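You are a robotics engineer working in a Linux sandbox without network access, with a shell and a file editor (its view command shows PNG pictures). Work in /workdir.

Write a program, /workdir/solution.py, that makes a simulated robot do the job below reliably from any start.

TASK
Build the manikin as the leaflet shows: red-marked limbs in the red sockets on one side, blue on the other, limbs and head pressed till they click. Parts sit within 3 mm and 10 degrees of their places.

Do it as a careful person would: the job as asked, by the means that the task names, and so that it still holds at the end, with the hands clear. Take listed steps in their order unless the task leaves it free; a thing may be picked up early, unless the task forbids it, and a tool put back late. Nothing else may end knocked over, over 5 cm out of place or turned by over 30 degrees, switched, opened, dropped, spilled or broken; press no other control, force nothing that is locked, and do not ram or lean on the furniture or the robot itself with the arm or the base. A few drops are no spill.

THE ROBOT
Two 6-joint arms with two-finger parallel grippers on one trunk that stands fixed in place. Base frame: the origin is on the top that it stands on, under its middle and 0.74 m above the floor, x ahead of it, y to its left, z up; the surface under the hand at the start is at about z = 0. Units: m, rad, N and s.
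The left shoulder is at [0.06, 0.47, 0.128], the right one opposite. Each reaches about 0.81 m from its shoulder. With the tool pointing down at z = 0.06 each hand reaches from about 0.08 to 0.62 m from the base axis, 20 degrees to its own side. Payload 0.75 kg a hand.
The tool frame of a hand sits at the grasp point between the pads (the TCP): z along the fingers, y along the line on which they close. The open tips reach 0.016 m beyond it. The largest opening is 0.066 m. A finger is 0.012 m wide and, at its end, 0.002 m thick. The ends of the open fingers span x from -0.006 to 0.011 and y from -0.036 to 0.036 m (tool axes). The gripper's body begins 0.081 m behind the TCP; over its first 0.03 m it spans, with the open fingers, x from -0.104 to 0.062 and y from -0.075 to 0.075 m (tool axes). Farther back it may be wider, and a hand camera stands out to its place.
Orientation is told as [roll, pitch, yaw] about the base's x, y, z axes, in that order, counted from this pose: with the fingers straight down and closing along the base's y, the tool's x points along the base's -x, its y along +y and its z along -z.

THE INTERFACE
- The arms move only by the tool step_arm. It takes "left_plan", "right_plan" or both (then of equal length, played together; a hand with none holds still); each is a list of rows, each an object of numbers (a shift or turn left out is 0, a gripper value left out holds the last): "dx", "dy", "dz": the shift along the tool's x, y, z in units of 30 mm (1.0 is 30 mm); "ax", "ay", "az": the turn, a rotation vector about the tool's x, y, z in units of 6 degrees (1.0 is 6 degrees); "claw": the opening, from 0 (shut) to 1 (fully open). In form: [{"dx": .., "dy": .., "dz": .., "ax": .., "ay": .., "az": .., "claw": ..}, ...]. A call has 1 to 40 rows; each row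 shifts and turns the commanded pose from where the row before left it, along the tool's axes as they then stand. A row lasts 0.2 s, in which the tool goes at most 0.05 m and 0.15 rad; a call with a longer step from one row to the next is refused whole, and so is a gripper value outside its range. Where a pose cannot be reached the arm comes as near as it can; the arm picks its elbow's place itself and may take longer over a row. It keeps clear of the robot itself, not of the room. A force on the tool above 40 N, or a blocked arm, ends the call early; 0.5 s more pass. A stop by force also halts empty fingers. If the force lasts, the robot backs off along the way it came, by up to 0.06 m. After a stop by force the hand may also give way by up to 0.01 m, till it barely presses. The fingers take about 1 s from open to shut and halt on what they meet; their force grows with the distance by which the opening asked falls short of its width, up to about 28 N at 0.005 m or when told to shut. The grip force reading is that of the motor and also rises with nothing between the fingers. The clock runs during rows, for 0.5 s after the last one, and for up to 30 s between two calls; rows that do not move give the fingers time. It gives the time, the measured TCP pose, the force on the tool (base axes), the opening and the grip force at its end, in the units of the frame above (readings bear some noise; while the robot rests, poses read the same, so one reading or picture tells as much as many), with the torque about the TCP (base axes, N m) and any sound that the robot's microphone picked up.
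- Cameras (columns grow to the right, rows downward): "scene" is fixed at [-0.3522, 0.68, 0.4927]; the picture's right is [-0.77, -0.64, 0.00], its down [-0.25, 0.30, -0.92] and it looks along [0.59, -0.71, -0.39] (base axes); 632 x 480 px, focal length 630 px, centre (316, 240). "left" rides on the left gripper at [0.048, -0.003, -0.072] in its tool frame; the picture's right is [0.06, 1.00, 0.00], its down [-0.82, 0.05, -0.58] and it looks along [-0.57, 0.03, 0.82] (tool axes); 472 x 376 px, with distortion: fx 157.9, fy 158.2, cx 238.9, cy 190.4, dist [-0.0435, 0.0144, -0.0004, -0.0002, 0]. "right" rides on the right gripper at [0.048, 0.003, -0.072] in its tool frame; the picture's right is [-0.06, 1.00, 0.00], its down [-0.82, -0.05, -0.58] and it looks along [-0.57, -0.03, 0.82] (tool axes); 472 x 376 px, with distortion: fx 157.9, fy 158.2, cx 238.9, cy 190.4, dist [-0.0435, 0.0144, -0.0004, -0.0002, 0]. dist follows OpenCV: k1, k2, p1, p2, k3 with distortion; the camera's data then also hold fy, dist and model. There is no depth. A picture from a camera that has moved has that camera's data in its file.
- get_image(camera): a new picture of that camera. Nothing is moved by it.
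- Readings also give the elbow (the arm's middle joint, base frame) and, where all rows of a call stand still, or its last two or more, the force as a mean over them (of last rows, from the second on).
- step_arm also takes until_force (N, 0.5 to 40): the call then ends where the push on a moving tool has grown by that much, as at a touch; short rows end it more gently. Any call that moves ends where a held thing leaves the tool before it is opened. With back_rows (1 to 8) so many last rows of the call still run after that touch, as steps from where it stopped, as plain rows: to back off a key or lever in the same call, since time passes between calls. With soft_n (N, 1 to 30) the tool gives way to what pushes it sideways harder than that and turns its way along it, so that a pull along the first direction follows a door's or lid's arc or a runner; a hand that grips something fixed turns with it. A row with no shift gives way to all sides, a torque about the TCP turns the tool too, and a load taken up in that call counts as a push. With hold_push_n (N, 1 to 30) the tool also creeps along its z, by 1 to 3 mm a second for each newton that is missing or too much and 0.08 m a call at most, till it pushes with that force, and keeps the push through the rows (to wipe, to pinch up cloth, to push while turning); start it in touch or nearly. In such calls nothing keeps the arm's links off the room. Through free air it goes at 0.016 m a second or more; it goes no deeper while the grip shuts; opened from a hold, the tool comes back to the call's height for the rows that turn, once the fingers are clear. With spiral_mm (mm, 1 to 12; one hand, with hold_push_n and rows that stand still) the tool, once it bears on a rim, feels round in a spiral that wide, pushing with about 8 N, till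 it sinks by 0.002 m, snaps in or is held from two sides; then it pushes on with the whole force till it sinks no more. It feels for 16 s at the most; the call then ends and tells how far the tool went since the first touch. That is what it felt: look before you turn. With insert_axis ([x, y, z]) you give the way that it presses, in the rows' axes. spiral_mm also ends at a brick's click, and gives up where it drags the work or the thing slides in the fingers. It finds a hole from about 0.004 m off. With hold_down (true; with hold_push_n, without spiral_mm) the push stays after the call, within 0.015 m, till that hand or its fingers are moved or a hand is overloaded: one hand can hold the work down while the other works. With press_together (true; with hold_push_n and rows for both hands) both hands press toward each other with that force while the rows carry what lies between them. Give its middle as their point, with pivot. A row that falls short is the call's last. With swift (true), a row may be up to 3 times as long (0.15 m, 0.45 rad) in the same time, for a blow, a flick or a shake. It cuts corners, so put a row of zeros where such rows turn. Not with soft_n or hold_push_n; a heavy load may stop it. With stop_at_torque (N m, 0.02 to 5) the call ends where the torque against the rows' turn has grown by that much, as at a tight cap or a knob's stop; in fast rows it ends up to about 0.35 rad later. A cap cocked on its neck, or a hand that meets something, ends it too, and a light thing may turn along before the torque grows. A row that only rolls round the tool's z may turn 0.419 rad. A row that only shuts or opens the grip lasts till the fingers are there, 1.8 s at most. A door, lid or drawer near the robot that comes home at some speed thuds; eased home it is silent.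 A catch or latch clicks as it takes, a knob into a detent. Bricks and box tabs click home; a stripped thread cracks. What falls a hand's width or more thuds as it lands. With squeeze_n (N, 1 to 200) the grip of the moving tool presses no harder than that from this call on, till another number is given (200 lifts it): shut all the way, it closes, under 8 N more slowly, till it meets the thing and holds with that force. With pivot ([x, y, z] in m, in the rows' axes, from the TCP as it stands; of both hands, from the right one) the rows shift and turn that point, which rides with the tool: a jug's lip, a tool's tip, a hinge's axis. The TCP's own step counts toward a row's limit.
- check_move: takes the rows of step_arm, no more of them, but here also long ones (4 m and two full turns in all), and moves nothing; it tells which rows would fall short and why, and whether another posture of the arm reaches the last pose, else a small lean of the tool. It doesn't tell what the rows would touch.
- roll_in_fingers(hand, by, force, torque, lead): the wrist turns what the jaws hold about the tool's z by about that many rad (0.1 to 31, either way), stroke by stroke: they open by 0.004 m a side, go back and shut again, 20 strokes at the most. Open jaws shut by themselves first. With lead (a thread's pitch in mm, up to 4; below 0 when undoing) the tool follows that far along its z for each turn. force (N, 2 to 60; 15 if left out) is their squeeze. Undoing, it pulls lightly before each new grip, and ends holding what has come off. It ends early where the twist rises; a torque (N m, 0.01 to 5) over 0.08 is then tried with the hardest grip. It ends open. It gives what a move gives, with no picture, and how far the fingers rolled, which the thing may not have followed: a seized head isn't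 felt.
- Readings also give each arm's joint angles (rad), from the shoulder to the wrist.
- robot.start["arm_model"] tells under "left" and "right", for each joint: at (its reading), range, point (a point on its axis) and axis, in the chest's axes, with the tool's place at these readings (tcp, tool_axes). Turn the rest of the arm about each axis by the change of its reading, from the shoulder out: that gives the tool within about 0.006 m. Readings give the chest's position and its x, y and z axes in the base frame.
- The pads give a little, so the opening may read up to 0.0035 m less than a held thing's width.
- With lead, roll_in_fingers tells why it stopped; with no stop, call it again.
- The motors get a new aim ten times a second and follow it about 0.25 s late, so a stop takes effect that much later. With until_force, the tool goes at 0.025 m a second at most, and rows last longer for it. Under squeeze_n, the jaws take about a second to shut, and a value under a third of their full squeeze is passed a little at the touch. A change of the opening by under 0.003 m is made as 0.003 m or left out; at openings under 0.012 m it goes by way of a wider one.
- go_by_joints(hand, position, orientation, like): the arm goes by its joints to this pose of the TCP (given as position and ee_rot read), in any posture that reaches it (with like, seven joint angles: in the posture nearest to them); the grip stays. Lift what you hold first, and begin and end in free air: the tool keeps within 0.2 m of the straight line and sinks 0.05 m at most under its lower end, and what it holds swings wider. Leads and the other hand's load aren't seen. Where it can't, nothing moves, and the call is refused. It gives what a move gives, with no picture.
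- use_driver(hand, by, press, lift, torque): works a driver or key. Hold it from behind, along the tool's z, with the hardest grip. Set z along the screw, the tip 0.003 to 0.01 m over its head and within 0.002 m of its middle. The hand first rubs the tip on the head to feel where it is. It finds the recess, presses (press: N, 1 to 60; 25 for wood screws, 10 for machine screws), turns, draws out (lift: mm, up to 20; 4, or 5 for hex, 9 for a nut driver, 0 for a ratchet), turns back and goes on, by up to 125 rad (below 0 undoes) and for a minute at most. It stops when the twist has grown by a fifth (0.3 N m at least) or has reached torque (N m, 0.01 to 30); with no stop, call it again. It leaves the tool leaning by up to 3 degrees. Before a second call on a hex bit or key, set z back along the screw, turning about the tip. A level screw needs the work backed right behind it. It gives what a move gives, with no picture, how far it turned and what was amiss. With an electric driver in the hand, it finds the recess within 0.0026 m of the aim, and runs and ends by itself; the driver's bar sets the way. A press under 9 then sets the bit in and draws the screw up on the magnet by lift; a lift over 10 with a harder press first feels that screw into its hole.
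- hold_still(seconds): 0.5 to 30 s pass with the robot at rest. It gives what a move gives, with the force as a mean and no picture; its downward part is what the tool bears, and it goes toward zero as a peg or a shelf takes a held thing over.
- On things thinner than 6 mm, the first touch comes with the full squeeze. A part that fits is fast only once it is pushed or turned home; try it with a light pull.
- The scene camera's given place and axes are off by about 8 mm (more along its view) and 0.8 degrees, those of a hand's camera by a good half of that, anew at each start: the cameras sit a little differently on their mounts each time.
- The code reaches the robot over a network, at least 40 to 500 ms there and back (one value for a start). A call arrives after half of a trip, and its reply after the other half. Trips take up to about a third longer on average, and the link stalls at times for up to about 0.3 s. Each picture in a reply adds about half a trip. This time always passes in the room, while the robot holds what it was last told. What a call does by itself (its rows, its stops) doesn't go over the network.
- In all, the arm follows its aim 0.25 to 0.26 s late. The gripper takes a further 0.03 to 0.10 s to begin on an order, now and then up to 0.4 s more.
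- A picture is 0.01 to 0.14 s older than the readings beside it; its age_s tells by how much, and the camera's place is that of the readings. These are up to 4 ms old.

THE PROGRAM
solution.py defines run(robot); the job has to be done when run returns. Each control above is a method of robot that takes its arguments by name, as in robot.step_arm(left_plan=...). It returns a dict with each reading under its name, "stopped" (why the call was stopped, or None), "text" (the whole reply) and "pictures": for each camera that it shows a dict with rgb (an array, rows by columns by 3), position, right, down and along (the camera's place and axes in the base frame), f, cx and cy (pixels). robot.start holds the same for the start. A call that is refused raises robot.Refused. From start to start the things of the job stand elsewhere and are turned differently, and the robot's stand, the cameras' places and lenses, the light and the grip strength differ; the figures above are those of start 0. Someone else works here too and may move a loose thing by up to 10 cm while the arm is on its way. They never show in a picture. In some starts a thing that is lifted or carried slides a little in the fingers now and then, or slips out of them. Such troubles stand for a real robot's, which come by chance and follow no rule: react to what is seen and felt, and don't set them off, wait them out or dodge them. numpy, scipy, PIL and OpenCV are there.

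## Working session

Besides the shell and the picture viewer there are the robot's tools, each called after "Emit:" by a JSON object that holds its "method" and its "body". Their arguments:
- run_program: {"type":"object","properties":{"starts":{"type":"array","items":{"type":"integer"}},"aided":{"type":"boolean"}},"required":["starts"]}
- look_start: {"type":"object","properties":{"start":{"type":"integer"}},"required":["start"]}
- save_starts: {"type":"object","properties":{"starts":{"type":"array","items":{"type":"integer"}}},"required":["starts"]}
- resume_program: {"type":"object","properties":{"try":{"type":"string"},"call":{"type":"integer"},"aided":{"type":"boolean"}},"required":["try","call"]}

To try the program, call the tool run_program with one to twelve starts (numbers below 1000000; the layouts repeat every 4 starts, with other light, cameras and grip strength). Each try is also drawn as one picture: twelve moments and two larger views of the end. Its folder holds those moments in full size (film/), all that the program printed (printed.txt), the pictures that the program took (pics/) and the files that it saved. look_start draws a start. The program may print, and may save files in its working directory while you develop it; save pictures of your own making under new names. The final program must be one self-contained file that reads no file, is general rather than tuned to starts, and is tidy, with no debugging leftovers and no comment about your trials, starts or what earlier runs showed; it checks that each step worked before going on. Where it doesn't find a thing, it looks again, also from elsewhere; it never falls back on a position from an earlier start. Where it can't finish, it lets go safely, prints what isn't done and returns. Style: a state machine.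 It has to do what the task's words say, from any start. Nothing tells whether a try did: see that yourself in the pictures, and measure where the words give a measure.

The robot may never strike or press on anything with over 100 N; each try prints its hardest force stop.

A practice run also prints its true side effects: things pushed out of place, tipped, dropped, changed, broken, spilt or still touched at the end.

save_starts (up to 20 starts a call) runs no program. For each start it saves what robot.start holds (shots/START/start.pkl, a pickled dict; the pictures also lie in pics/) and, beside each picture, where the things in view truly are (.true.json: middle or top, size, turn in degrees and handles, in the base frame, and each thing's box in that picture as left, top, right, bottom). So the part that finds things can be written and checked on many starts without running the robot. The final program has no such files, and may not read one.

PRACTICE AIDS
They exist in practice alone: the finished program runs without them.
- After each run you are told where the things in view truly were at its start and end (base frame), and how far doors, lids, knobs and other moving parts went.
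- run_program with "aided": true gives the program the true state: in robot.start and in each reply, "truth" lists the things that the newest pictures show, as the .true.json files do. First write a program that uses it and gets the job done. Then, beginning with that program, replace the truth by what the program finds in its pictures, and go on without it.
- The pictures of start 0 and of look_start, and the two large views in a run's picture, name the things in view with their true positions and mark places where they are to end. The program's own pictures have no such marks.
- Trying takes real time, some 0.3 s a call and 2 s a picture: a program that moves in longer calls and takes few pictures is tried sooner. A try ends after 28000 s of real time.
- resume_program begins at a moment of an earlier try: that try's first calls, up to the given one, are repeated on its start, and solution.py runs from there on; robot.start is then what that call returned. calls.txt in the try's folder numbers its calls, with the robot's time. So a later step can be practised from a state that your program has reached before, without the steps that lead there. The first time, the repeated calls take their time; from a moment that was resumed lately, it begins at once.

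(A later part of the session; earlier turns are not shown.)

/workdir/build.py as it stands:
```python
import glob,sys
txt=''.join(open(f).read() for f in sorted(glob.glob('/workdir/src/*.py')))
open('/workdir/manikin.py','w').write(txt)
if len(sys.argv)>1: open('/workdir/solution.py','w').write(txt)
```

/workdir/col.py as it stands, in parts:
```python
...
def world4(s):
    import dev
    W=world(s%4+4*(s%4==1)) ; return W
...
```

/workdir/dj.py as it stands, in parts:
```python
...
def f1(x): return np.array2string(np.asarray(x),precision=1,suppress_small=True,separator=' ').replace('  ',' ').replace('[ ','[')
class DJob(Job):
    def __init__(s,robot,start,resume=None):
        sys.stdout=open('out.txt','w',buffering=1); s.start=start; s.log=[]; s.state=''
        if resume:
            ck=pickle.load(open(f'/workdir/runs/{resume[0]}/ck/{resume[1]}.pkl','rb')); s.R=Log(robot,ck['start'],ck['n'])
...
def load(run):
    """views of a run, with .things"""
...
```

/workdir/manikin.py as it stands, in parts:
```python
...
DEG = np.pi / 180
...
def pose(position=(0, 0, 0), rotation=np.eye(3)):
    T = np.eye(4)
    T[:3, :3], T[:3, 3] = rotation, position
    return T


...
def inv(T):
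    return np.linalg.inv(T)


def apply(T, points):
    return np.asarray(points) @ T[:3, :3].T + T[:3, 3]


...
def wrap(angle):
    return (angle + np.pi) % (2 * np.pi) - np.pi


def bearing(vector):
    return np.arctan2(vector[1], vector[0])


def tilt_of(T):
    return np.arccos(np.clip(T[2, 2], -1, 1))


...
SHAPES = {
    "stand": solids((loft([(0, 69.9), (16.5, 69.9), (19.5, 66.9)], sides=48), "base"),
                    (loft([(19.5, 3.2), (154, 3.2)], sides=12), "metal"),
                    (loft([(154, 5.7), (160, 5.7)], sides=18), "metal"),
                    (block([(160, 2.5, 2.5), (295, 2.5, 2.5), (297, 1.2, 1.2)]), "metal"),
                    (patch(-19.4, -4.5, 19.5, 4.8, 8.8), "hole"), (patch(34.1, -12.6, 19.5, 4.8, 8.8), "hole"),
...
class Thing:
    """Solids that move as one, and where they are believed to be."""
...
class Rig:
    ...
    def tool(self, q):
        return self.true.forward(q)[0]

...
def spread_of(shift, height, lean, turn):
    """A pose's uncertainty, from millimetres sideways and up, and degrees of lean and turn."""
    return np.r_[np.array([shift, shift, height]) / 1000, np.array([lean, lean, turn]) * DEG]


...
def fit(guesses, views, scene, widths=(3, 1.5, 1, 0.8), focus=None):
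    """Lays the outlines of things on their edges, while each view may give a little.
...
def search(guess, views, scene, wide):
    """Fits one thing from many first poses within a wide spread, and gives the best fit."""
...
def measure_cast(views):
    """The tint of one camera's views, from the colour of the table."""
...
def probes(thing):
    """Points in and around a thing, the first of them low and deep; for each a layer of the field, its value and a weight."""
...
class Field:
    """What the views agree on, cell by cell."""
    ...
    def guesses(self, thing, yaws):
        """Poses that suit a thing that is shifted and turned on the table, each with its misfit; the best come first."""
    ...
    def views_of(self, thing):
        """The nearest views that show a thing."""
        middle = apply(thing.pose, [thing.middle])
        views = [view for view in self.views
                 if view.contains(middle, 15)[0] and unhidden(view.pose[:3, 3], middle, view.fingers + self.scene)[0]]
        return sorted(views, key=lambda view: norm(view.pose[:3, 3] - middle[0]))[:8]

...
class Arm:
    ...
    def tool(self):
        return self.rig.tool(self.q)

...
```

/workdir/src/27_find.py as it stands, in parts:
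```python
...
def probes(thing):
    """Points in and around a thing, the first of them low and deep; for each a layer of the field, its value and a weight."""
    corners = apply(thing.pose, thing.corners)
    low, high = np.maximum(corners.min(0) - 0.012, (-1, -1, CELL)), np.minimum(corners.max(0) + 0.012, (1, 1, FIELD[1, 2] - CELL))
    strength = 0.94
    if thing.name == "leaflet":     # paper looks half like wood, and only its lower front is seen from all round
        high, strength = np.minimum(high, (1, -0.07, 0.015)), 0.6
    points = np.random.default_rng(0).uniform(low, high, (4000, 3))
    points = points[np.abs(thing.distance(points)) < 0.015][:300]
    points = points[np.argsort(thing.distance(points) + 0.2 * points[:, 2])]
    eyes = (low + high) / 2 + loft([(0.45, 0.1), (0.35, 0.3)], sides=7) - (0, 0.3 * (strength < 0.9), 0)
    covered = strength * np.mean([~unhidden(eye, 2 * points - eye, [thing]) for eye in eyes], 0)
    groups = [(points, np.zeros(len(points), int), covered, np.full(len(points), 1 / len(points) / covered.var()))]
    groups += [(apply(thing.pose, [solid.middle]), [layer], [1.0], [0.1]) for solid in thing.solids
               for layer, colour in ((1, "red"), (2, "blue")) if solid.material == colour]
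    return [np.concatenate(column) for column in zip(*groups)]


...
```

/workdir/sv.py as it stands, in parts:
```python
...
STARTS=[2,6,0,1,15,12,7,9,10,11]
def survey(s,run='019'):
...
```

```bash
cd /workdir && cat dj.py ck.py sv.py col.py dv.py gp.py; ls runs
```

```text
# dev wrapper round Job: logs, truth, checkpoints
from dv import *
import manikin as M
class Log:
    """robot proxy that counts calls and logs"""
    def __init__(s,robot,start=None,n=0):
        s._r=robot; s.start=start or robot.start; s.n=n; s.Refused=robot.Refused; s.truth={}
    def __getattr__(s,k):
        f=getattr(s._r,k)
        def g(**kw):
            s.n+=1; r=f(**kw)
            for t in r.get('truth') or []:
                n=NAMES.get(t['name'],t['name'])
                if n=='limb holder': n='red holder' if t['centre'][1]>.03 else 'blue holder'
                o=s.truth.get(n); s.truth[n]=t
                if o and n!=getattr(s,'busy',None) and (norm(np.subtract(o['centre'],t['centre']))>.004 or abs(o['tilt']-t['tilt'])>6): print('!!MOVED #%d'%s.n,n,o['centre'],o['yaw'],o['tilt'],'->',t['centre'],t['yaw'],t['tilt'])
            if k!='get_image':
                x=news(r); o={a:b for a,b in kw.items() if not a.endswith('_plan') and a!='insert_axis'}
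                sd='left' if 'left_plan' in kw else 'right'
                if x or o: print('      #%d t%.0f'%(s.n,r['time']),sd[0],o or '','F',r[sd+'_ft_force'],'w',r[sd+'_gripper_width'],*[y.replace('; the commanded pose is now the measured one','*') for y in x])
            return r
        return g
def f1(x): return np.array2string(np.asarray(x),precision=1,suppress_small=True,separator=' ').replace('  ',' ').replace('[ ','[')
class DJob(Job):
    def __init__(s,robot,start,resume=None):
        sys.stdout=open('out.txt','w',buffering=1); s.start=start; s.log=[]; s.state=''
        if resume:
            ck=pickle.load(open(f'/workdir/runs/{resume[0]}/ck/{resume[1]}.pkl','rb')); s.R=Log(robot,ck['start'],ck['n'])
        else: s.R=Log(robot)
        super().__init__(s.R)
        if resume:
            for a,d in zip(s.arms,ck['arms']): a.rig.correct(np.r_[d['errors'],np.zeros(6)][:18]); a.rig.cast=d.get('cast',np.zeros(2)); a.read(d['reply']); a.lag=d['lag']; a.goal=d.get('goal',a.q); a.clicks=d['clicks']; a.load=d['load'] and Thing(d['load'][0],SHAPES[d['load'][0]],d['load'][1])
            s.things={n:s.things[n].at(T) for n,(T,o) in ck['things'].items()}; s.__dict__.update(ck['misc'])
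            if ck['arm'] is not None: s.arm=s.arms[ck['arm']]
            if 'name' in ck['misc']: s.part=PARTS[s.name]
            s.first=ck['state']
    def save(s,state):
        os.makedirs('ck',exist_ok=True); st={k:v for k,v in s.R.start.items()}
        pickle.dump(dict(start=st,n=s.R.n,state=state,arm=s.arms.index(s.arm) if hasattr(s,'arm') else None,
          arms=[dict(errors=a.rig.errors,cast=a.rig.cast,reply={k:v for k,v in a.reply.items() if k not in('pictures','arm_model')},lag=a.lag,goal=a.goal,clicks=a.clicks,load=a.load and (a.load.name,a.load.pose)) for a in s.arms],
          things={n:(t.pose,None) for n,t in s.things.items()},
          misc={k:v for k,v in s.__dict__.items() if k in('built','name','grasp','way','turn','clicks','tries','stowed','calibrated')}),open(f'ck/{s.R.n}.pkl','wb'))
    def look(s,arm):
        v=super().look(arm); o=s.other(arm); v.tag='%d'%s.R.n
        s.log.append(dict(tag=v.tag,state=s.state,name=getattr(s,'name',''),side=arm.side,rgb=v.rgb,q=v.q,opening=v.opening,focal=v.focal,centre=v.centre,dist=v.dist,other=(o.q,o.opening),truth=dict(s.R.truth),scene={t.name:t.pose for t in s.scene()}))
        return v
    def noted(s,views):
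        for e in s.log[-8:]:
            if e['tag'] in [v.tag for v in views]: e['scene']={t.name:t.pose for t in s.scene()}
    def tru(s,name,T):
        t=s.R.truth.get(name)
        if not t or name not in SHAPES: return ''
        P=np.vstack([x.vertices for x in SHAPES[name]]); c=apply(T,(P.min(0)+P.max(0))/2)
        return 'vs truth %s yaw %.0f tilt %.1f/%d'%(f1(1000*(c-t['centre'])),wrap(bearing(T[:3,0])-t['yaw']*DEG)/DEG,tilt_of(T)/DEG,t['tilt'])
    def refit(s,views,spreads,*a,**k):
        T={t.name:t.pose for t in s.scene()}; r=super().refit(views,spreads,*a,**k); s.noted(views); N={t.name:t.pose for t in s.scene()}
        for n,f in s.fits.items(): print('   fit',n,','.join(v.tag for v in views),'%.2f/%d'%f[1:],f1(mm(gap(f.pose,T[n]))),s.tru(n,f.pose))
        return r
    def locate(s,views):
        r=super().locate(views)
        for n,f in s.fits.items(): print('   found',n,'%.2f'%f.score,s.tru(n,f.pose))
        return r
    def known(s):
        cal=pickle.load(open(f'/workdir/cal{s.start}.pkl','rb'))
        for a in s.arms: a.rig.errors=cal[a.side][0]
        s.things=world(s.start); l,r=s.arms
        r.move(shifted(r.tool,UP*.03),.03); l.move(shifted(l.tool,UP*.1),.03); return s.choose
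    def dump(s): pickle.dump(dict(log=s.log,start=s.R.start,errors=[a.rig.errors for a in s.arms],casts=[a.rig.cast for a in s.arms]),open('log.pkl','wb'))
    def play(s,state=None,until=None):
        state=getattr(s,state or s.first); t0=time.time()
        try:
          while state:
            s.R.busy=next((x.load.name for x in s.arms if x.load),None) or (s.name if state.__name__ in('take','check','push') else None)
            s.state=state.__name__; s.save(s.state); a=getattr(s,'arm',None); x=''
            if a and a.load and s.state in('insert','press','release'): x='off '+f1(mm(gap(inv(s.place_of(s.name)@s.turn)@a.tool@a.load.pose,pose())))
            if s.state=='reach': G=s.grasp.tool; x='%s h%.0f t%.0f c%.0f q%s'%(a.side,bearing(-G[:3,0]+G[:3,2])/DEG,np.arccos(min(1,-G[2,2]))/DEG,s.way.clearance*1e3,f1(s.way.postures[0]))
            print('#%d'%s.R.n,s.state,getattr(s,'name',''),'t%.0f real%.0f'%(max(a.reply['time'] for a in s.arms),time.time()-t0),'w%.1f'%(a.opening*1e3) if a else '',x)
            if until and until(s): break
            state=state()
        except Trouble as e:
            print('TROUBLE',e)
            for a in s.arms: s.look(a)
            s.R.get_image(camera='scene'); print('  truth',s.R.truth.get(getattr(s,'name','')))
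        finally: s.dump()
_settle=Arm.settle
def settle(a,T,*x,**k):
    n=a.robot.n; r=_settle(a,T,*x,**k); print('    settle',a.robot.n-n,f1(mm(gap(a.tool,T)))); return r
Arm.settle=settle
_move=dj_move=Arm.move
def move(a,T,*x,**k):
    r=_move(a,T,*x,**k); e=mm(gap(a.tool,T))
    if sys._getframe(1).f_code.co_name!='settle': print('    move #%d'%a.robot.n,a.side[0],f1(e),'F',f1(a.force),'w%.1f'%(a.opening*1e3),'' if r else 'FAILED')
    return r
Arm.move=move
_lean=dj_lean=Arm.lean
def lean(a,q,p,f):
    r=_lean(a,q,p,f); print('    lean #%d'%a.robot.n,f,f1(mm(gap(a.tool,a.rig.tool(q)))),'F',f1(a.force),'M',a.reply[a.side+'_moment'],'w%.1f'%(a.opening*1e3)); return r
Arm.lean=lean
def load(run):
    """views of a run, with .things"""
    D=pickle.load(open(f'/workdir/runs/{run}/log.pkl','rb')); rigs={k:Rig(D['start'],k) for k in SIDES}
    for k,e in zip(SIDES,D['errors']): rigs[k].correct(np.r_[e,np.zeros(6)][:18])
    for k,c in zip(SIDES,D.get('casts',[])): rigs[k].cast=c
    V={}
    for e in D['log']:
        rig=rigs[e['side']]; T=rig.chain.forward(e['q'])[0]@rig.told_mount
        v=View(dict(rgb=e['rgb'],f=e['focal'][0],fy=e['focal'][1],cx=e['centre'][0]+.5,cy=e['centre'][1]+.5,dist=e['dist'],position=T[:3,3],right=T[:3,0],down=T[:3,1],along=T[:3,2]),rig,e['q'],e['opening'])
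        v.tag=e['tag']; v.e=e; v.other_arm=arm_things(rigs['left' if e['side']=='right' else 'right'],*e['other'])
        v.things={n:Thing(n,SHAPES[n],T) for n,T in e['scene'].items() if n in SHAPES}; V[int(v.tag)]=v
    return V
def show(run,tags=None,cols=4,k=1,lines=True,pick=None):
    from mod import tile
    V=load(run); ims=[]
    for t,v in V.items():
        if (tags and t not in tags) or (pick and not pick(v.e)): continue
        im=cv2.resize(v.rgb[...,::-1],None,fx=k,fy=k,interpolation=cv2.INTER_CUBIC); th=list(v.things.values())
        for x in th if lines else []:
            p,_,_=visible_outline(v,x,th,4/k)
            for a in v.project(apply(x.pose,p)): cv2.circle(im,tuple(int(round(b)) for b in (a+.5)*k-.5),0 if k<2 else 1,(255,0,255),-1)
        im=np.ascontiguousarray(im[::-1,::-1]); cv2.putText(im,'%d %s %s %s'%(t,v.e['side'][0],v.e['state'],v.e['name']),(2,14),0,.5,(0,255,255),1); ims.append(im)
    tile(ims,cols)
from dj import *
def job(run,call):
    ck=pickle.load(open(f'/workdir/runs/{run}/ck/{call}.pkl','rb'))
    class R: start=ck['start']; Refused=Exception
    o=sys.stdout; cwd=os.getcwd(); os.chdir('/tmp'); j=DJob(R,None,(run,call)); os.chdir(cwd); sys.stdout=o; return j
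from dj import *
STARTS=[2,6,0,1,15,12,7,9,10,11]
def survey(s,run='019'):
    V=list(load(f'{run}_start{s}').values())[:24]; rigs=[V[0].rig,V[-1].rig]; f=f'/workdir/runs/{run}_start{s}/cal.pkl'
    if not os.path.exists(f):
        for r in rigs: r.correct(np.zeros(18))
        for v in V: v.place()
        t=time.time(); pts=calibrate(V,rigs); print(s,pts,'%.1fs'%(time.time()-t)); pickle.dump(([r.errors for r in rigs],pts),open(f,'wb'))
    E,pts=pickle.load(open(f,'rb'))
    for r,e in zip(rigs,E): r.correct(e)
    for v in V: v.place()
    return V,rigs,pts
from sv import *
def world4(s):
    import dev
    W=world(s%4+4*(s%4==1)) ; return W
def pix(v,thing,scene,mat):
    pts=np.vstack([x.surface(.006) for x in thing.solids if x.material==mat]); pts=apply(thing.pose,pts)
    m=np.zeros((376,472),np.uint8)
    for x in thing.solids:
        if x.material==mat and v.contains(apply(thing.pose,x.middle)): cv2.fillConvexPoly(m,cv2.convexHull(np.round(v.project(apply(thing.pose,x.vertices))).astype(np.int32)),1)
    m=cv2.erode(m,np.ones((3,3))); pts=pts[v.contains(pts)]; p=np.round(v.project(pts)).astype(int); k=m[p[:,1],p[:,0]]>0; pts,p=pts[k],p[k]
    if not len(p): return np.zeros((0,3))
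    p=p[unhidden(v.pose[:3,3],pts,scene+v.fingers)]; return v.rgb[p[:,1],p[:,0]]
if __name__=='__main__':
  for s in STARTS:
    V,rigs,pts=survey(s); W=world4(s); sc=list(W.values())
    G=np.array([(x,y,0) for x in np.arange(0,.4,.02) for y in np.arange(-.35,.35,.02)])
    for r in rigs:
        D={k:[] for k in('table','wood','holder','base')}
        for v in V:
            if v.rig is not r: continue
            g=G[v.contains(G)]; g=g[unhidden(v.pose[:3,3],g,sc+v.fingers)]; p=np.round(v.project(g)).astype(int); D['table'].append(v.rgb[p[:,1],p[:,0]])
            for n,m in(('chest','wood'),('pelvis','wood'),('head','wood'),('red holder','holder'),('blue holder','holder'),('stand','base')): D[m].append(pix(v,W[n],sc,m))
        o=[]
        for k,x in D.items():
            x=np.vstack(x); L=np.log(x+10.); ab=np.c_[L[:,0]-L[:,1],L[:,1]-L[:,2]]; q=np.percentile(ab,[10,50,90],axis=0)
            o.append('%s %3d %5.2f %5.2f ±%.2f %.2f'%(k[0],np.median(x[:,1]),*q[1],*(q[2]-q[0])/2))
        print('%2d'%s,r.side[0],' | '.join(o))
# dev helpers on top of manikin.py
from manikin import *
import pickle,sys,time,json,os
np.set_printoptions(precision=2,suppress=True,linewidth=200)
def P(x,y,z,head=0,tilt=0,roll=0): return pose([x,y,z],aim(head*DEG,tilt*DEG,roll*DEG))
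def mm(g): return np.asarray(g)*np.r_[[1000]*3,[1/DEG]*3][:len(g)]
def news(r): return [l for l in r['text'].split('\n') if not l.startswith(('left_','right_','time','chest','left joints allow','right joints allow'))]
class Dev:
    def __init__(s,robot,start):
        sys.stdout=open('out.txt','w',buffering=1)
        st=pickle.load(open(f'/workdir/shots/{start}/start.pkl','rb')); now=robot.start
        class R:
            def __getattr__(_,k): return st if k=='start' else getattr(robot,k)
        s.robot=robot; s.arms={k:Arm(R(),k) for k in SIDES}; s.log=[]
        cal=pickle.load(open(f'/workdir/cal{start}.pkl','rb'))
        for k,a in s.arms.items():
            a.rig.errors=cal[k][0]
            if k+'_joint angles' in now: a.read(now)
        s.l,s.r=s.arms['left'],s.arms['right']
    def say(s,a,tag,T=None):
        print(tag,a.side[0],'t',a.reply['time'],'at',a.tool[:3,3]*1000,'' if T is None else mm(gap(a.tool,T)),'F',a.force,'w',a.opening,a.reply[a.side+'_grasp_force'],a.reply['stopped'] or '',*news(a.reply))
    def go(s,a,*Ts,step=.03,tag='go',**kw):
        for T in Ts:
            p=a.line(T,step=step)
            if p is None: print('NO IK',T[:3,3]); return False
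            ok=a.follow(p,**kw)
            if not ok: break
        s.say(a,tag,T); return ok
    def snap(s,a,tag):
        g=s.robot.get_image(camera=a.side); o=[b for b in s.arms.values() if b is not a][0]
        s.log.append(dict(cam=a.side,tag=tag,pic=g['pictures'][a.side],r={k:v for k,v in a.reply.items() if k not in('pictures','arm_model')},truth=g.get('truth'),other=(o.q,o.opening)))
        pickle.dump(s.log,open('log.pkl','wb')); return g
def sim(start,side,Ts):
    import dev
    st=pickle.load(open(f'/workdir/shots/{start}/start.pkl','rb'))
    class R: start=st
    a=Arm(R,side); ch=dev.Chain(st,side); tr=dev.truth(start)
    for i,T in enumerate(Ts):
        p=a.line(T)
        if p is None: print(i,'NO IK'); continue
        a.q=p[-1]; print(i,T[:3,3],'%.3f %s'%min(dev.clearance(dev.spheres(ch,q),tr) for q in p),a.q,'minq5 %.2f'%min(abs(q[4]) for q in p))
def eye_at(eye,target,roll=0,down=15):
    """tool pose whose camera is at eye, target 'down' degrees off the tool z towards the camera axis"""
    d=np.array(target,float)-eye; R=aim(bearing(d),np.arctan2(norm(d[:2]),-d[2])-down*DEG,roll*DEG)
    return pose(np.array(eye)-R@[0.048,0,-0.072],R)
NAMES={'manikin stand':'stand','manikin pelvis':'pelvis','manikin waist ball':'waist','manikin chest':'chest','manikin neck':'neck','manikin head':'head','straight manikin leg':'red leg','bent manikin leg':'blue leg','raised manikin arm':'red arm','hanging manikin arm':'blue arm'}
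def leaflet(c,yaw): return Thing('leaflet',solids((cuboid((-210,210),(-97,97),[0])+cuboid((-210,210),(50,60),[265]),'paper')),flat_pose(c[0],c[1],0,yaw),0.012)
def world(s):
    import dev
    tr=dev.truth(s); fp=lambda n:flat_pose(*tr[n]['centre'][:2],0,tr[n]['yaw']*DEG)
    W={a:fp(b) for a,b in(('stand','stand'),('pelvis','pelvis'),('waist','waist ball'),('neck','neck'),('head','head'),('chest','chest'),('red holder','limb holderL'),('blue holder','limb holderR'))}
    F=pickle.load(open('/workdir/shape2.pkl','rb'))[1]
    for a,b,h,hh in(('red leg','straight leg','red holder','limb holderL'),('red arm','raised arm','red holder','limb holderL'),('blue leg','bent leg','blue holder','limb holderR'),('blue arm','hanging arm','blue holder','limb holderR')): W[a]=shifted(W[h]@inv(F[h])@F[a],UP*F[h][2,3])
    W={n:Thing(n,SHAPES[n],T) for n,T in W.items()}
    W['leaflet']=leaflet(tr['leaflet']['centre'],tr['leaflet']['yaw']*DEG); W['trunk']=Thing('trunk',TRUNK,pose(),.012)
    return W
class Exp(Dev):
    """experiments with the true world"""
    def __init__(s,robot,start):
        super().__init__(robot,start); s.W=world(start); s.held={}
        F=pickle.load(open('/workdir/shape2.pkl','rb'))[1]
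        if start==2: s.W['stand'].pose=flat_pose(*F['stand'][:2,3],0,-96.5*DEG)
    def other(s,a): return s.r if a is s.l else s.l
    def obstacles(s,a,skip=()):
        o=s.other(a); L=[t for n,t in s.W.items() if n not in skip and n not in [h.name for h in s.held.values()]]+arm_things(o.rig,o.q,o.opening)
        if o.side in s.held: L.append(s.held[o.side].at(o.tool@s.held[o.side].pose))
        return L
    def room(s,a): return Room(a.rig,s.obstacles(a)).having(a.opening,s.held.get(a.side))
    def travel(s,a,q,tag='travel'):
        c=s.room(a).route(a.q,q)
        if c is None: print('NO ROUTE'); raise SystemExit
        ok=a.follow(a.legs(c)); s.say(a,tag+str(len(c)),a.rig.tool(q))
        if not ok or np.abs(a.q-q).max()>.1: print('OFF',a.q,q)
        return ok
    def spy(s,a,c,tag,dist=(.1,.13,.17),el=(5,20,35),eyes=(),r=.004,skip=()):
        pts=c+r*np.vstack([np.eye(3),-np.eye(3)])
        for q in viewpoints(a,s.room(a),pts,[t for t in s.obstacles(a) if t.name not in skip],dist,el,eyes):
            if s.room(a).route(a.q,q): s.travel(a,q,'spy'); a.send([{}]); s.snap(a,tag); return (a.tool@a.rig.mount)[:3,3]
        print('NO VIEW')
    def park(s,a):
        y=1 if a is s.l else -1
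        s.travel(a,min(a.rig.postures(P(.3,.4*y,.34,-20*y,30)),key=lambda q:abs(q[3])),'park')
    def tell(s,g,*names):
        for t in g.get('truth') or []:
            if NAMES.get(t['name']) in names: print('   T',{k:v for k,v in t.items() if k not in('box','size','handles')})
    def fine(s,a,T,n=3):
        for i in range(n):
            a.follow(a.line(T,step=.01)); e=mm(gap(a.tool,T)); print('    fine',e)
            if norm(e[:3])<.6: break
def grasp(point,depth,h,t,flip=0):
    R=aim(h*DEG,t*DEG)@rot((0,0,flip*np.pi)); return pose(np.array(point)/1000-R@(.004,0,depth/1000),R)
def bestpick(d,a,n,cands,w):
    others=d.obstacles(a,[n]); rooms=(Room(a.rig,others+[d.W[n]]),Room(a.rig,others))
    r=[(clear_way(picking(rooms,d.W[n],G,w)),G) for G in cands]
    (c,way),G=max(r,key=lambda x:round(x[0][0],3)); print('pick',n,c,[round(x[0][0]*1000) for x in r]); return G,way
def take(d,a,n,G,way,w):
    d.w=w; a.grip(w+PLAY); d.travel(a,way[0]); T=d.W[n].pose@G
    d.go(a,T,step=.012); d.fine(a,T,2); a.grip(0); d.say(a,'shut',T); T=a.tool
    d.held[a.side]=d.W[n].at(inv(T)@d.W[n].pose); d.go(a,shifted(T,UP*.04),step=.006); return T
def portrait(d,a,n,count,dist,seed=0):
    b=d.other(a); H=d.held[a.side]; rng=np.random.default_rng(seed); sy=1 if a is d.l else -1; got=[]
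    sk=H.skin(); mid=(sk.min(0)+sk.max(0))/2; k=0
    for trial in range(200):
        if len(got)>=count: break
        T=P(rng.uniform(.17,.27),sy*rng.uniform(.06,.14),rng.uniform(.25,.36),-sy*rng.uniform(20,110),rng.uniform(40,90))@pose(rotation=rot((0,0,rng.uniform(-2.5,2.5)*(trial>0))))
        qs=[q for q in a.rig.postures(T) if q[4]>.4 and abs(q[3])<1.7 and d.room(a).clearance(q)>.02]
        if not qs: continue
        keep=a.q; a.q=qs[0]; Tp=T@H.pose; c=apply(Tp,mid); room=d.room(b); found=[]
        for j in range(300):
            u=unit(rng.normal(size=3)); e=c+u*dist; ul=u@Tp[:3,:3]
            if any(ul@g>.85 for g in got+[f[1] for f in found]): continue
            for q in b.rig.postures(looking(b.rig,e,c)):
                if q[4]>.3 and abs(q[3])<1.7 and room.clearance(q)>.013 and unhidden(e,apply(Tp,sk[::40]),arm_things(a.rig,a.q,max(a.opening,d.w))).mean()>.6: found.append((q,ul)); break
            if len(found)==3: break
        a.q=keep
        if len(found)<(3 if trial<15 else 2 if trial<50 else 1) or not d.room(a).route(a.q,qs[0]): continue
        d.travel(a,qs[0])
        for q,ul in found:
            if d.room(b).route(b.q,q): d.travel(b,q); b.send([{}]); d.snap(b,f'{n}{len(got)}'); d.log[-1]['H']=H.pose; got.append(ul); print('view',ul)
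        d.park(b)
    d.snap(a,f'{n}own'); d.log[-1]['H']=H.pose
def putback(d,a,n,T,w):
    up=shifted(T,UP*.04); d.travel(a,min(a.rig.postures(up),key=lambda q:np.abs(q-d.pickq).max())); d.go(a,shifted(T,UP*.02),step=.008); d.go(a,shifted(T,UP*.002),step=.004,until_force=15); a.grip(w+PLAY); del d.held[a.side]; d.go(a,T@BACK,step=.012)
from dv import *
def built(W,name):
    W=dict(W)
    for n,p in PARTS.items():
        if n==name: break
        W[n]=W[n].at(W[p.host].pose@p.place)
    return W
def options(W,rig,name):
    part=PARTS[name]; room=Room(rig,[t for n,t in W.items() if n!=name]); place=W[part.host].pose@part.place; out=[]
    own=Room(rig,[W[name].at(pose(UP))])
    for g in part.grasps():
        sc=own.having(g.width+SLACK).hand_clearance(pose(UP)@g.tool)
        _,a=best_way([(0,picking(room,W[name].pose@t@g.tool,g.width)) for t in part.turns])
        if a.clearance<0: continue
        _,b=best_way([(0,placing(room,place@t@g.tool,g.width,part.rise)) for t in part.turns])
        G=g.tool
        if b.clearance>0: out.append((min(merit_of(a),merit_of(b),2*sc+.005),'h%d,t%d:%.0f/%.0f/%.0f'%(round(bearing(-G[:3,0]+G[:3,2])/DEG),round(np.arccos(min(1,-G[2,2]))/DEG),a[0]*1e3,b[0]*1e3,sc*1e3)))
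    return sorted(out,reverse=True)
if __name__=='__main__':
  for name in sys.argv[1:] or PARTS:
    for s in range(4):
        st=pickle.load(open(f'shots/{s}/start.pkl','rb')); W=built(world(s),name)
        for side in SIDES:
            o=options(W,Rig(st,side),name)
            if o: print(name,s,side,len(o),*[x[1] for x in o[:5]])
002_start1
003_start2
004_start2
005_start2
005_start6
006_start2
007_start2
008_start2
009_start2
010_start2
011_start2
012_start2
013_start2
014_start2
015_start2
015_start7
016_start2
017_start2
018_start2
019_start0
019_start1
019_start10
019_start11
019_start12
019_start15
019_start2
019_start6
019_start7
019_start9
020_start0
020_start1
020_start12
020_start2
020_start3
020_start6
020_start7
020_start9
021_start1
```

```bash
cd /workdir && export OMP_NUM_THREADS=1 && cat > lf.py <<'E'
from sv import *
from col import world4
for s in STARTS[int(sys.argv[1])::2]:
    V,rigs,pts=survey(s); W=world4(s)
    for r in rigs: r.cast=measure_cast([v for v in V if v.rig is r])
    F=Field(V); th=Thing('leaflet',SHAPES['leaflet'],pose(),.012); o=[]
    for m,where in islice(F.guesses(th,np.array(YAWS['leaflet'])*DEG),4):
        vs=F.views_of(th.at(where)); f=fit([(th.at(where), spread_of(3, 0.7, 0.01, 5), th.middle)], vs, [], (2, 1, 0.8))[0]
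        o.append('%.2f %s %.2f'%(m,f1(mm(gap(where,W['leaflet'].pose))[[0,1,5]]),f.score))
    f=fit([(W['leaflet'], spread_of(3, 0.7, 0.01, 5), th.middle)], F.views_of(W['leaflet']), [], (2, 1, 0.8))[0]
    P_,L,Vv,Wt=probes(th); p=apply(W['leaflet'].pose,P_); idx=np.round((p-FIELD[0])/CELL).astype(int); idx=np.clip(idx,0,np.array(F.values.shape[:3])-1); val=F.values[idx[:,0],idx[:,1],idx[:,2],0]
    print(s,'true fit %.2f'%f.score,'first %.2f/%.2f'%(val[0],Vv[0]),'in %.2f out %.2f'%(np.median(val[Vv>.5]),np.median(val[Vv<.1])),*o,sep=' | ')
E
python lf.py 0 & python lf.py 1; wait
```

```text
2 | true fit 0.41 | first 0.72/0.60 | in 0.68 out 0.07 | 0.56 [3.3 1.9 0. ] 0.40 | 1.13 [115. 71. 48.] 0.07 | 1.15 [168.7 83.8 30. ] 0.06 | 1.17 [123.8 101.  52. ] 0.07
0 | true fit 0.43 | first 0.60/0.60 | in 0.61 out 0.06 | 0.45 [5.1 -1.2 0. ] 0.43 | 0.87 [149.3 11.  2. ] 0.10 | 0.92 [67.8 11.1 24. ] 0.09 | 0.93 [119.3  6.  2. ] 0.10
15 | true fit 0.39 | first 0.67/0.60 | in 0.65 out 0.11 | 0.52 [5.3 -4.  1. ] 0.39 | 0.88 [123.6 14.7  5. ] 0.09 | 0.91 [110.6 43.8 11. ] 0.06 | 0.92 [66.5 10.2 27. ] 0.08
7 | true fit 0.39 | first 0.66/0.60 | in 0.67 out 0.09 | 0.63 [0.3 -4.  1. ] 0.39 | 1.09 [155.3  6.  1. ] 0.09 | 1.10 [156.1 66.2 19. ] 0.09 | 1.11 [108.1 -91. -39. ] 0.08
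10 | true fit 0.38 | first 0.83/0.60 | in 0.78 out 0.05 | 0.88 [272.1 -53.2  4. ] 0.15 | 0.96 [272.1 76.8  4. ] 0.13 | 0.98 [272.1 -18.2  4. ] 0.16 | 0.99 [278.3 46.9  0. ] 0.12
6 | true fit 0.40 | first 0.78/0.60 | in 0.75 out 0.08 | 0.90 [288.8 -230.9  -2. ] 0.07 | 0.93 [288.8 -290.9  -2. ] 0.07 | 0.99 [290.5 -199.   8. ] 0.07 | 1.00 [288.8 -320.9  -2. ] 0.08
1 | true fit 0.41 | first 0.78/0.60 | in 0.74 out 0.08 | 0.90 [218.7 -34.5 -2. ] 0.08 | 0.92 [218.7 60.5 -2. ] 0.11 | 0.93 [218.7 115.5 -2. ] 0.08 | 0.99 [218.7 155.5 -2. ] 0.11
12 | true fit 0.41 | first 0.73/0.60 | in 0.72 out 0.09 | 0.92 [5.1 -1.2 0. ] 0.41 | 1.02 [164.3 16.  2. ] 0.08 | 1.04 [167.8 76.1 24. ] 0.06 | 1.12 [171.6 46.3  8. ] 0.07
9 | true fit 0.41 | first 0.76/0.60 | in 0.71 out 0.10 | 0.97 [213.1 127.8  0. ] 0.10 | 1.04 [207.3 95.  2. ] 0.07 | 1.06 [207.3 165.  2. ] 0.10 | 1.06 [2.3 -0.  2. ] 0.41
11 | true fit 0.39 | first 0.74/0.60 | in 0.71 out 0.07 | 0.75 [0.3 -4.  1. ] 0.39 | 1.01 [163.4 60.4 15. ] 0.08 | 1.05 [175.6 28.8 11. ] 0.08 | 1.08 [137.7 80.8 25. ] 0.07
```

```bash
cd /workdir && export OMP_NUM_THREADS=1 && sed -i 's/(1, -0.07, 0.015)), 0.6/(1, -0.07, 0.015)), 0.75/' src/27_find.py && python build.py && (python lf.py 0 & python lf.py 1; wait) | cut -c1-170
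```

```text
2 | true fit 0.41 | first 0.72/0.75 | in 0.68 out 0.10 | 0.26 [3.3 1.9 0. ] 0.40 | 0.55 [29.8 -13.8 -10. ] 0.10 | 0.57 [63.2 8.9 22. ] 0.08 | 0.73 [29.6 17.7 10. ] 0.10
0 | true fit 0.43 | first 0.60/0.75 | in 0.61 out 0.06 | 0.37 [10.1 -1.2 0. ] 0.43 | 0.59 [39.6 8.8 12. ] 0.10 | 0.66 [63.9 26.3 22. ] 0.08 | 0.78 [67.2 -11.8 -8. ] 0.12
15 | true fit 0.39 | first 0.67/0.75 | in 0.65 out 0.06 | 0.31 [5.3 -4.  1. ] 0.39 | 0.59 [34.5 9.7 13. ] 0.10 | 0.74 [33.2 -21.8 -9. ] 0.12 | 0.75 [51.1 36.2 19. ] 0.08
7 | true fit 0.39 | first 0.66/0.75 | in 0.66 out 0.09 | 0.28 [5.3 -4.  1. ] 0.39 | 0.58 [34.5 4.7 13. ] 0.10 | 0.64 [66.5 10.2 27. ] 0.09 | 0.72 [66.5 50.2 27. ] 0.08
10 | true fit 0.38 | first 0.83/0.75 | in 0.77 out 0.05 | 0.23 [3.3 1.9 0. ] 0.38 | 0.74 [29.8 -13.8 -10. ] 0.10 | 0.76 [42.6 15.6 14. ] 0.09 | 0.79 [70.9 29.3 26. ] 0.07
6 | true fit 0.40 | first 0.78/0.75 | in 0.75 out 0.10 | 0.24 [8.3 1.9 0. ] 0.40 | 0.73 [63.2 3.9 22. ] 0.08 | 0.77 [34.7 -12.5 -12. ] 0.10 | 0.89 [79.8 29.1 28. ] 0.09
1 | true fit 0.41 | first 0.78/0.75 | in 0.73 out 0.07 | 0.26 [7.3 5. 2. ] 0.41 | 0.72 [56.9 10.3 22. ] 0.11 | 0.81 [73.5 -15.8 28. ] 0.09 | 0.82 [73.5 39.2 28. ] 0.08
12 | true fit 0.41 | first 0.73/0.75 | in 0.72 out 0.08 | 0.23 [10.1 -1.2 0. ] 0.40 | 0.65 [43.5 4.7 14. ] 0.09 | 0.71 [63.9 31.3 22. ] 0.08 | 0.77 [80.7 -3.5 -2. ] 0.13
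9 | true fit 0.41 | first 0.76/0.75 | in 0.71 out 0.10 | 0.26 [7.3 5. 2. ] 0.41 | 0.66 [73.5 9.2 28. ] 0.10 | 0.74 [41.5 3.7 14. ] 0.11 | 0.76 [73.5 59.2 28. ] 0.09
11 | true fit 0.39 | first 0.74/0.75 | in 0.70 out 0.06 | 0.25 [5.3 -4.  1. ] 0.39 | 0.59 [34.5 9.7 13. ] 0.10 | 0.63 [67.7 10.8 25. ] 0.09 | 0.70 [33.2 -21.8 -9. ] 0.11
```

```bash
cd /workdir && export OMP_NUM_THREADS=1 && grep -n "red arm" runs/020_start3/out.txt | tail -20 | cut -c1-190; grep -n -A12 "take blue leg" runs/020_start12/out.txt | cut -c1-190; cat fs.py | head -40
```

```text
373:#566 align red arm t962 real931 w18.2 
375:   fit red arm 568,571,574 0.19/331 [-0.6 0.4 0.7 0.7 -1. -0.2] vs truth [-1.4 2.2 -1.3] yaw 3 tilt 1.5/8
378:#574 insert red arm t978 real945 w18.2 off [0.3 -1.7 27.2 1.5 1.3 0.9]
381:   fit red arm 579,580 0.23/233 [0.3 0.1 -0.9 0.6 -1.7 -1.1] vs truth [-2.8 2.  0.7] yaw 2 tilt 1.3/6
388:#589 insert red arm t996 real975 w18.2 off [1.9 1. 21.1 -0.  0.3 -0.2]
391:   fit red arm 592,593 0.25/243 [-0.6 -0. -0.8 0.6 -0.5 -0.4] vs truth [-2.3 1.4 0.3] yaw 2 tilt 0.6/4
395:   fit red arm 598,599 0.24/248 [0.5 0.  0.1 0.2 -0.5 -0.2] vs truth [-2.7 1.8 0.4] yaw 1 tilt 0.1/4
402:#605 align red arm t1012 real1002 w18.2 
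404:   fit red arm 607,610,614 0.23/304 [0.4 -0.5 2.6 0. -2.2 -0.2] vs truth [-3.4 0.9 -1.4] yaw 2 tilt 1.3/3
407:#614 insert red arm t1031 real1022 w18.2 off [-0.8 2.9 23.  1.9 0.3 3.7]
410:   fit red arm 618,619 0.21/206 [-0.7 0.4 -2.2 0.9 -0.3 -1.1] vs truth [-4.3 0.4 1.7] yaw -0 tilt 1.0/1
413:#619 align red arm t1035 real1027 w18.2 
415:   fit red arm 621,624,628 0.28/284 [-0.8 0.9 0.4 -0.2 -0.3 -0.5] vs truth [-4.4 -0.7 0.9] yaw -0 tilt 0.8/0
418:#628 insert red arm t1054 real1046 w18.2 off [-1.2 -0.7 20.5 0.1 0.4 -0.6]
421:   fit red arm 631,632 0.28/229 [0.5 -0.3 -0. -0.6 0.7 0.4] vs truth [-3.7 1.5 0.8] yaw 0 tilt 2.1/1
428:#639 insert red arm t1068 real1078 w18.2 off [-1.8 0.6 18.1 -0.3 0.6 0.4]
431:   fit red arm 646,647 0.22/222 [0.4 -0.8 0.3 -4.3 -0.8 -0.8] vs truth [-5.1 -0.7 2.2] yaw -0 tilt 4.3/7
438:#656 align red arm t1088 real1116 w18.2 
440:   fit red arm 658,661,665 0.15/300 [-1.6 -1.6 0.5 -3.5 3.8 0.6] vs truth [-6.8 -6.6 6.4] yaw -1 tilt 5.4/18
443:TROUBLE the red arm or its place does not show
61:#137 take blue leg t262 real262 w36.0 
62-      #138 t264 r {'squeeze_n': 4} F [2.0, 1.4, 0.0] w 0.0208
63-!!MOVED #139 blue arm [0.235, -0.216, 0.07] -92.0 2 -> [0.238, -0.209, 0.07] -99.0 2
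64-!!MOVED #139 blue holder [0.243, -0.151, 0.053] -92.0 0 -> [0.254, -0.145, 0.053] -99.0 0
65-    move #139 r [1.1 1. -0.4 -0.1 -0. -0.2] F [-0.1 0.5 -6.7] w18.4 
66-      #141 t268 r {'squeeze_n': 200} F [0.9, -0.5, -6.6] w 0.0176
67-    move #142 r [-0.3 0.8 -0.  0. -0.  0.1] F [-0.2 1. -5.6] w17.6 
68-   fit blue leg 143 0.16/186 [9.3 6.7 -1.1 7.2 -7. -3. ] vs truth [-0.  0.3 3.1] yaw 5 tilt 8.5/13
69-#143 carry blue leg t270 real270 w17.6 
70-#144 align blue leg t273 real272 w17.6 
71-    move #145 r [0.1 1.1 -0.6 -0.1 0.3 0.1] F [-8.2 -11.1  0.6] w17.6 
72-   fit blue leg 146,151,154 0.37/485 [7.6 -2.2 -3.9 -1.4 -6.8 -3.6] vs truth [1.4 -0.5 0.8] yaw 0 tilt 6.7/6
73-   fit stand 146,151,154 0.31/1053 [0.7 0.6 0.1 0. -0.  0.1] vs truth [1.9 -0.2 0.2] yaw -0 tilt 0.0/0
# sets of views for testing fit scores
from dj import *
import re
def cases(run):
    V=load(run); out=[]
    for l in open(f'runs/{run}/out.txt'):
        m=re.match(r'   fit ([a-z ]+) ([\d,]+) ([\d.]+)/(\d+)',l)
        if m and all(int(t) in V for t in m[2].split(',')): out.append((m[1],[V[int(t)] for t in m[2].split(',')]))
    return out
def guess(name,views):
    th=views[-1].things; t=th[name]; skip=[name]
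    if name=='stand':
        built=[n for n in PARTS if norm((th[n].pose-t.pose)[:2,3])<.05 and n!=views[-1].e['name'] and list(PARTS).index(n)<list(PARTS).index(views[-1].e['name'])]
        t=joined(t,[th[n] for n in built]); skip+=built
    return t,[x for n,x in th.items() if n not in skip]
def test(runs,every=5):
    rng=np.random.default_rng(0); R=[]
    for run in runs:
        for i,(name,views) in enumerate(cases(run)):
            if i%every or (run.endswith('7') and int(views[0].tag)>250 and name=='stand'): continue
            t,scene=guess(name,views); sp=spread_of(2,1,1,2); res=[]
            for d in (.0015,.012,.03):
                a=rng.uniform(0,7); T=nudged(t.pose,np.r_[d*np.cos(a),d*np.sin(a),0,0,0,rng.normal()*d*8])
                f=fit([(t.at(T),sp,t.middle)],views,scene)[0]; res+=[f.score,1e3*norm(apply(f.pose,t.middle)-apply(t.pose,t.middle))]
            R.append((run[9:],name,views[-1].tag,len(views),f.count,*res))
    return R
def report(R):
    A=np.array([r[5:] for r in R]); pos=A[:,0]; neg=np.r_[A[A[:,3]>9,2],A[A[:,5]>9,4]]
    print('pos',np.percentile(pos,[0,2,10,50,90]).round(2),'neg',np.percentile(neg,[50,90,98,100]).round(2),'n',len(pos),len(neg),'auc %.4f'%(pos[:,None]>neg).mean(),'err',np.percentile(A[:,1],[50,90,98]).round(2),'caught12 %.2f'%(A[:,3]<2).mean())
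    print(' low',[(*r[:4],float('%.2f'%r[5])) for r in sorted(R,key=lambda r:r[5])[:3]])
    print(' high',[(*r[:4],float('%.2f'%x[0]),round(x[1])) for x,r in sorted([(x,r) for r in R for x in(r[7:9],r[9:11]) if x[1]>9],key=lambda e:-e[0][0])[:3]])
if __name__=='__main__':
    from multiprocessing import Pool
    t=time.time()
    with Pool(2) as p: R=sum(p.map(test,[['020_start3','020_start1','020_start9'],['020_start12','020_start2','020_start7']]),[])
    report(R); print('%.0fs'%(time.time()-t))
```

```bash
cd /workdir && export OMP_NUM_THREADS=1 && cat > ts.py <<'E'
from dj import *
def truthpose(e,name,T):
    t=e['truth'].get(name); c=apply(T,Thing(name,SHAPES[name]).middle)
    return '%s yaw %.0f tilt %.1f/%d'%(f1(1000*(c-t['centre'])),wrap(bearing(T[:3,0])-t['yaw']*DEG)/DEG,tilt_of(T)/DEG,t['tilt'])
for run in ('020_start3','020_start12','020_start7','020_start2')[int(sys.argv[1])::2]:
    V=load(run); tags=sorted(V)
    for a,b in zip(tags,tags[1:]):
        e=V[b].e
        if e['state']=='take' and V[a].e['state']=='take':
            name=e['name']; v=V[b]
            # nominal in-hand pose from the last reach view
            r=max(t for t in tags if t<a and V[t].e['state']=='reach'); rv=V[r]
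            H=inv(rv.tool)@rv.things[name].pose
            th=Thing(name,SHAPES[name],v.tool@H); sc=[x for n,x in v.things.items() if n!=name]
            g=(th,spread_of(2,2,3,3),inv(H)[:3,3])
            t0=time.time(); f0=fit([g],[v],sc)[0]; t1=time.time(); f=search(g,[v],sc,spread_of(2,2,8,8)); t2=time.time()
            print(run[4:],b,name,'fit %.2f'%f0.score,truthpose(e,name,f0.pose),'| search %.2f'%f.score,truthpose(e,name,f.pose),'%.1f %.1f'%(t1-t0,t2-t1))
E
python ts.py 0 > /tmp/a & python ts.py 1 > /tmp/b; wait; cat /tmp/a /tmp/b
```

```text
start3 91 red leg fit 0.32 [-3.5 -1.2 2.4] yaw 6 tilt 1.5/1 | search 0.32 [-3.5 -1.  2.7] yaw 5 tilt 2.2/1 0.1 0.4
start3 168 blue leg fit 0.30 [-4.8 -0.3 3.5] yaw -4 tilt 1.2/1 | search 0.30 [-4.8 -0.4 3.4] yaw -4 tilt 1.4/1 0.1 0.3
start3 223 pelvis fit 0.37 [-3.9 -0.7 -0.8] yaw 0 tilt 1.2/0 | search 0.37 [-3.9 -0.8 -0.8] yaw 0 tilt 1.1/0 0.1 0.3
start3 284 waist fit 0.40 [-3.2 1.5 0.5] yaw 115 tilt 1.2/1 | search 0.40 [-3.3 1.6 0.4] yaw 115 tilt 1.4/1 0.1 0.2
start3 343 chest fit 0.29 [-2.9 -0.2 1.3] yaw -2 tilt 1.6/1 | search 0.30 [-2.5 0.  1.4] yaw -4 tilt 1.8/1 0.1 0.3
start3 399 neck fit 0.37 [-3.7 -3.4 -2.6] yaw 117 tilt 2.9/1 | search 0.39 [-3.7 -3.4 -2.6] yaw 127 tilt 3.1/1 0.1 0.2
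start3 455 head fit 0.38 [-5.3 -2.1 1. ] yaw 74 tilt 0.9/0 | search 0.38 [-5.4 -2.1 1. ] yaw 63 tilt 0.9/0 0.0 0.2
start3 549 red arm fit 0.18 [-5.  6.4 -4.1] yaw 2 tilt 2.3/10 | search 0.22 [-3.1 2.7 -0.2] yaw 2 tilt 9.4/10 0.1 0.3
start7 93 red leg fit 0.20 [-4.1 0.1 -1.9] yaw 7 tilt 2.2/2 | search 0.30 [-3.2 -2.  0.3] yaw 6 tilt 3.2/2 0.1 0.3
start7 265 blue leg fit 0.29 [-3.7 -1.7 1.5] yaw -2 tilt 0.7/1 | search 0.30 [-3.6 -1.8 1.4] yaw -1 tilt 0.6/1 0.1 0.3
start12 92 red leg fit 0.30 [2.4 -0.4 1.7] yaw -2 tilt 1.2/2 | search 0.30 [2.4 -0.4 1.7] yaw -2 tilt 1.2/2 0.1 0.4
start12 143 blue leg fit 0.13 [-2.  2.3 4.3] yaw 9 tilt 5.3/13 | search 0.34 [1.1 -0.1 1.9] yaw 0 tilt 14.6/13 0.1 0.3
start12 204 pelvis fit 0.35 [1.5 -0.4 -1.9] yaw -0 tilt 2.1/0 | search 0.36 [1.5 -0.4 -1.9] yaw -0 tilt 2.1/0 0.1 0.2
start12 260 waist fit 0.30 [6.6 -3.9 -4.2] yaw 82 tilt 9.0/0 | search 0.30 [6.1 -3.1 -3.9] yaw 82 tilt 11.4/0 0.0 0.2
start12 314 chest fit 0.33 [1.3 0.6 -1.5] yaw 0 tilt 1.4/0 | search 0.33 [1.2 0.9 -1.5] yaw 0 tilt 2.0/0 0.1 0.4
start12 368 neck fit 0.41 [0.9 -1.4 -2.1] yaw 114 tilt 2.1/1 | search 0.41 [0.9 -1.3 -2.1] yaw 103 tilt 2.0/1 0.1 0.2
start12 418 head fit 0.38 [0.8 -0.2 -0.3] yaw 124 tilt 2.1/2 | search 0.38 [0.9 -0.2 -0.3] yaw 124 tilt 2.1/2 0.0 0.2
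start12 511 red arm fit 0.24 [0.6 0.3 -1.9] yaw -0 tilt 2.4/2 | search 0.24 [0.5 0.2 -1.9] yaw -0 tilt 2.6/2 0.1 0.4
start12 7776 blue arm fit 0.27 [-1.1 -1.7 1.9] yaw -2 tilt 2.7/2 | search 0.27 [-1. -1.7 2. ] yaw -2 tilt 2.6/2 0.1 0.3
start2 90 red leg fit 0.37 [0.4 0.1 1.8] yaw 1 tilt 0.9/1 | search 0.38 [0.4 0.1 1.7] yaw 0 tilt 0.8/1 0.1 0.3
start2 141 blue leg fit 0.36 [0.1 1.1 0.3] yaw -1 tilt 1.6/1 | search 0.36 [0.1 1.1 0.3] yaw -1 tilt 1.6/1 0.1 0.3
start2 211 pelvis fit 0.37 [-1.  0.1 -1.7] yaw -0 tilt 3.7/1 | search 0.37 [-1.2 0. -2.1] yaw 0 tilt 5.7/1 0.0 0.2
start2 263 waist fit 0.37 [-1.3 1.9 -0.4] yaw 103 tilt 0.9/0 | search 0.38 [-1.4 2. -0.5] yaw 103 tilt 0.8/0 0.0 0.2
start2 315 chest fit 0.35 [-1.7 -0.2 0.3] yaw 1 tilt 1.4/0 | search 0.35 [-1.6 -0.2 0.5] yaw 1 tilt 1.2/0 0.1 0.3
```

```bash
cd /workdir && grep -n -B14 -A6 "MOVED.*stand" runs/020_start7/out.txt | cut -c1-170 | tail -50; sed -n 245,256p runs/020_start7/calls.txt | cut -c1-150; cat solution.py | head -40; head -c 1500 runs/021_start1/printed.txt
```

```text
237-    lean #244 13 [1.3 -0.6 0. -0. -0.7 0. ] F [1.3 -1.1 17.9] M [-0.21, -0.06, -0.03] w16.9
238-#244 release red leg t444 real437 w16.9 off [-2.  2.3 0.  1.1 0.7 0.1]
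239-      #245 t445 r  F [-2.2, -8.7, -3.4] w 0.0169 stops so far: 14, the hardest at 46 N
240-    lean #245 0 [-0.3 -0.1 0.5 -0.1 -0.1 0.1] F [-2.2 -8.7 -3.4] M [0.12, 0.26, 0.05] w16.9
241-      #246 t447 r  F [-1.6, -4.4, -2.3] w 0.0227 stops so far: 14, the hardest at 46 N
242-      #247 t449 r  F [4.5, 8.3, -5.2] w 0.0227 stops so far: 14, the hardest at 46 N
243-    move #247 r [-0.9 2.2 -1. -0.2 -0.5 0.3] F [4.5 8.3 -5.2] w22.7 
244-#247 check red leg t449 real440 w22.7 
245-   fit red leg 248,249 0.39/287 [0.4 -0.6 1.1 -1.1 0.4 0.1] vs truth [-3.5 -1.2 0.4] yaw -0 tilt 1.1/0
246-   fit stand 248,249 0.29/433 [-0.1 -0.2 0.7 0. -0. -0. ] vs truth [-4. -1.1 0.7] yaw -0 tilt 0.0/0
247-#249 choose red leg t449 real442 w22.7 
248-#249 reach blue leg t449 real443 w22.7 right h72 t60 c10 q[1.4 0.6 1.4 -0.7 1.9 2.1]
249-      #250 t453 r  F [3.0, 6.3, -4.8] w 0.0356 stops so far: 14, the hardest at 46 N
250-      #251 t461 l  F [0.9, -3.0, -5.1] w 0.0659 stops so far: 14, the hardest at 46 N
251:!!MOVED #252 stand [0.282, 0.024, 0.149] -93.0 0 -> [0.319, 0.021, 0.149] -66.0 0
252-!!MOVED #252 red leg [0.277, 0.044, 0.084] -93.0 0 -> [0.306, 0.036, 0.084] -67.0 0
253-      #252 t467 r  F [-0.9, -11.0, 0.8] w 0.0356 stops so far: 14, the hardest at 46 N
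254-      #253 t468 r  F [-0.6, -10.1, 0.3] w 0.0356 stops so far: 14, the hardest at 46 N
255-    move #253 r [-0.3 0.6 1.  0.5 -0.1 0.2] F [-0.6 -10.1  0.3] w35.6 
256-   fit blue leg 254 0.43/138 [-0.2 -1.  0.3 0.  0.5 0.3] vs truth [-4. -2.2 0.8] yaw 0 tilt 2.5/3
257-      #255 t471 r  F [2.2, 12.6, -3.3] w 0.0356 stops so far: 14, the hardest at 46 N
245 445.4 s step_arm
246 446.6 s step_arm
247 449.1 s step_arm
248 449.3 s get_image
249 449.6 s get_image
250 452.9 s step_arm
251 461.3 s step_arm
252 467.2 s step_arm
253 468.3 s step_arm
254 468.4 s get_image
255 470.9 s step_arm
256 471.1 s get_image
import sys; sys.path.insert(0,'/workdir')
from dj import *
def run(robot):
    j=DJob(robot,None); out=[]
    for a in j.arms: j.rise(a)
    for a in j.arms: j.park(a)
    rng=np.random.default_rng(int(abs(robot.start['left_position'][0])*1e4))
    for a,m in zip(j.arms,(1,-1)):
        j.travel(a,a.rig.postures(P(.25,m*.12,.35,-40*m,20))[0])
        n=0
        while n<130:
            az=m*rng.uniform(-50,110)*DEG; z=rng.choice([.02,.02,.04,.08,.14]); head=az+np.pi+rng.uniform(-130,130)*DEG; tilt=rng.uniform(0,70)*DEG
            Ts=[pose((r*np.cos(az),r*np.sin(az),z),aim(head,tilt)) for r in np.arange(.2,.03,-.005)]
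            Q=[a.rig.postures(T) for T in Ts]
            if not all(Q): continue
            q=min(Q[0],key=lambda q:abs(q[3]))
            if abs(q[4])<.3 or q[4]*a.q[4]<0: continue
            n+=1; T0=a.chain.forward(a.goal+a.sag(a.goal)+a.lag)[0]
            way=[T0]+[a.chain.forward(a.q+s*(q-a.q))[0] for s in (.25,.5,.75)]+Ts
            r=robot.check_move(**{a.side+'_plan':[step_row(x,y) for x,y in zip(way,way[1:])]})
            out.append((a.side,Ts,r['text'])); 
            if n<4: print(r['text'],list(r))
        j.park(a)
    pickle.dump((robot.start,out),open('probe.pkl','wb'))
```

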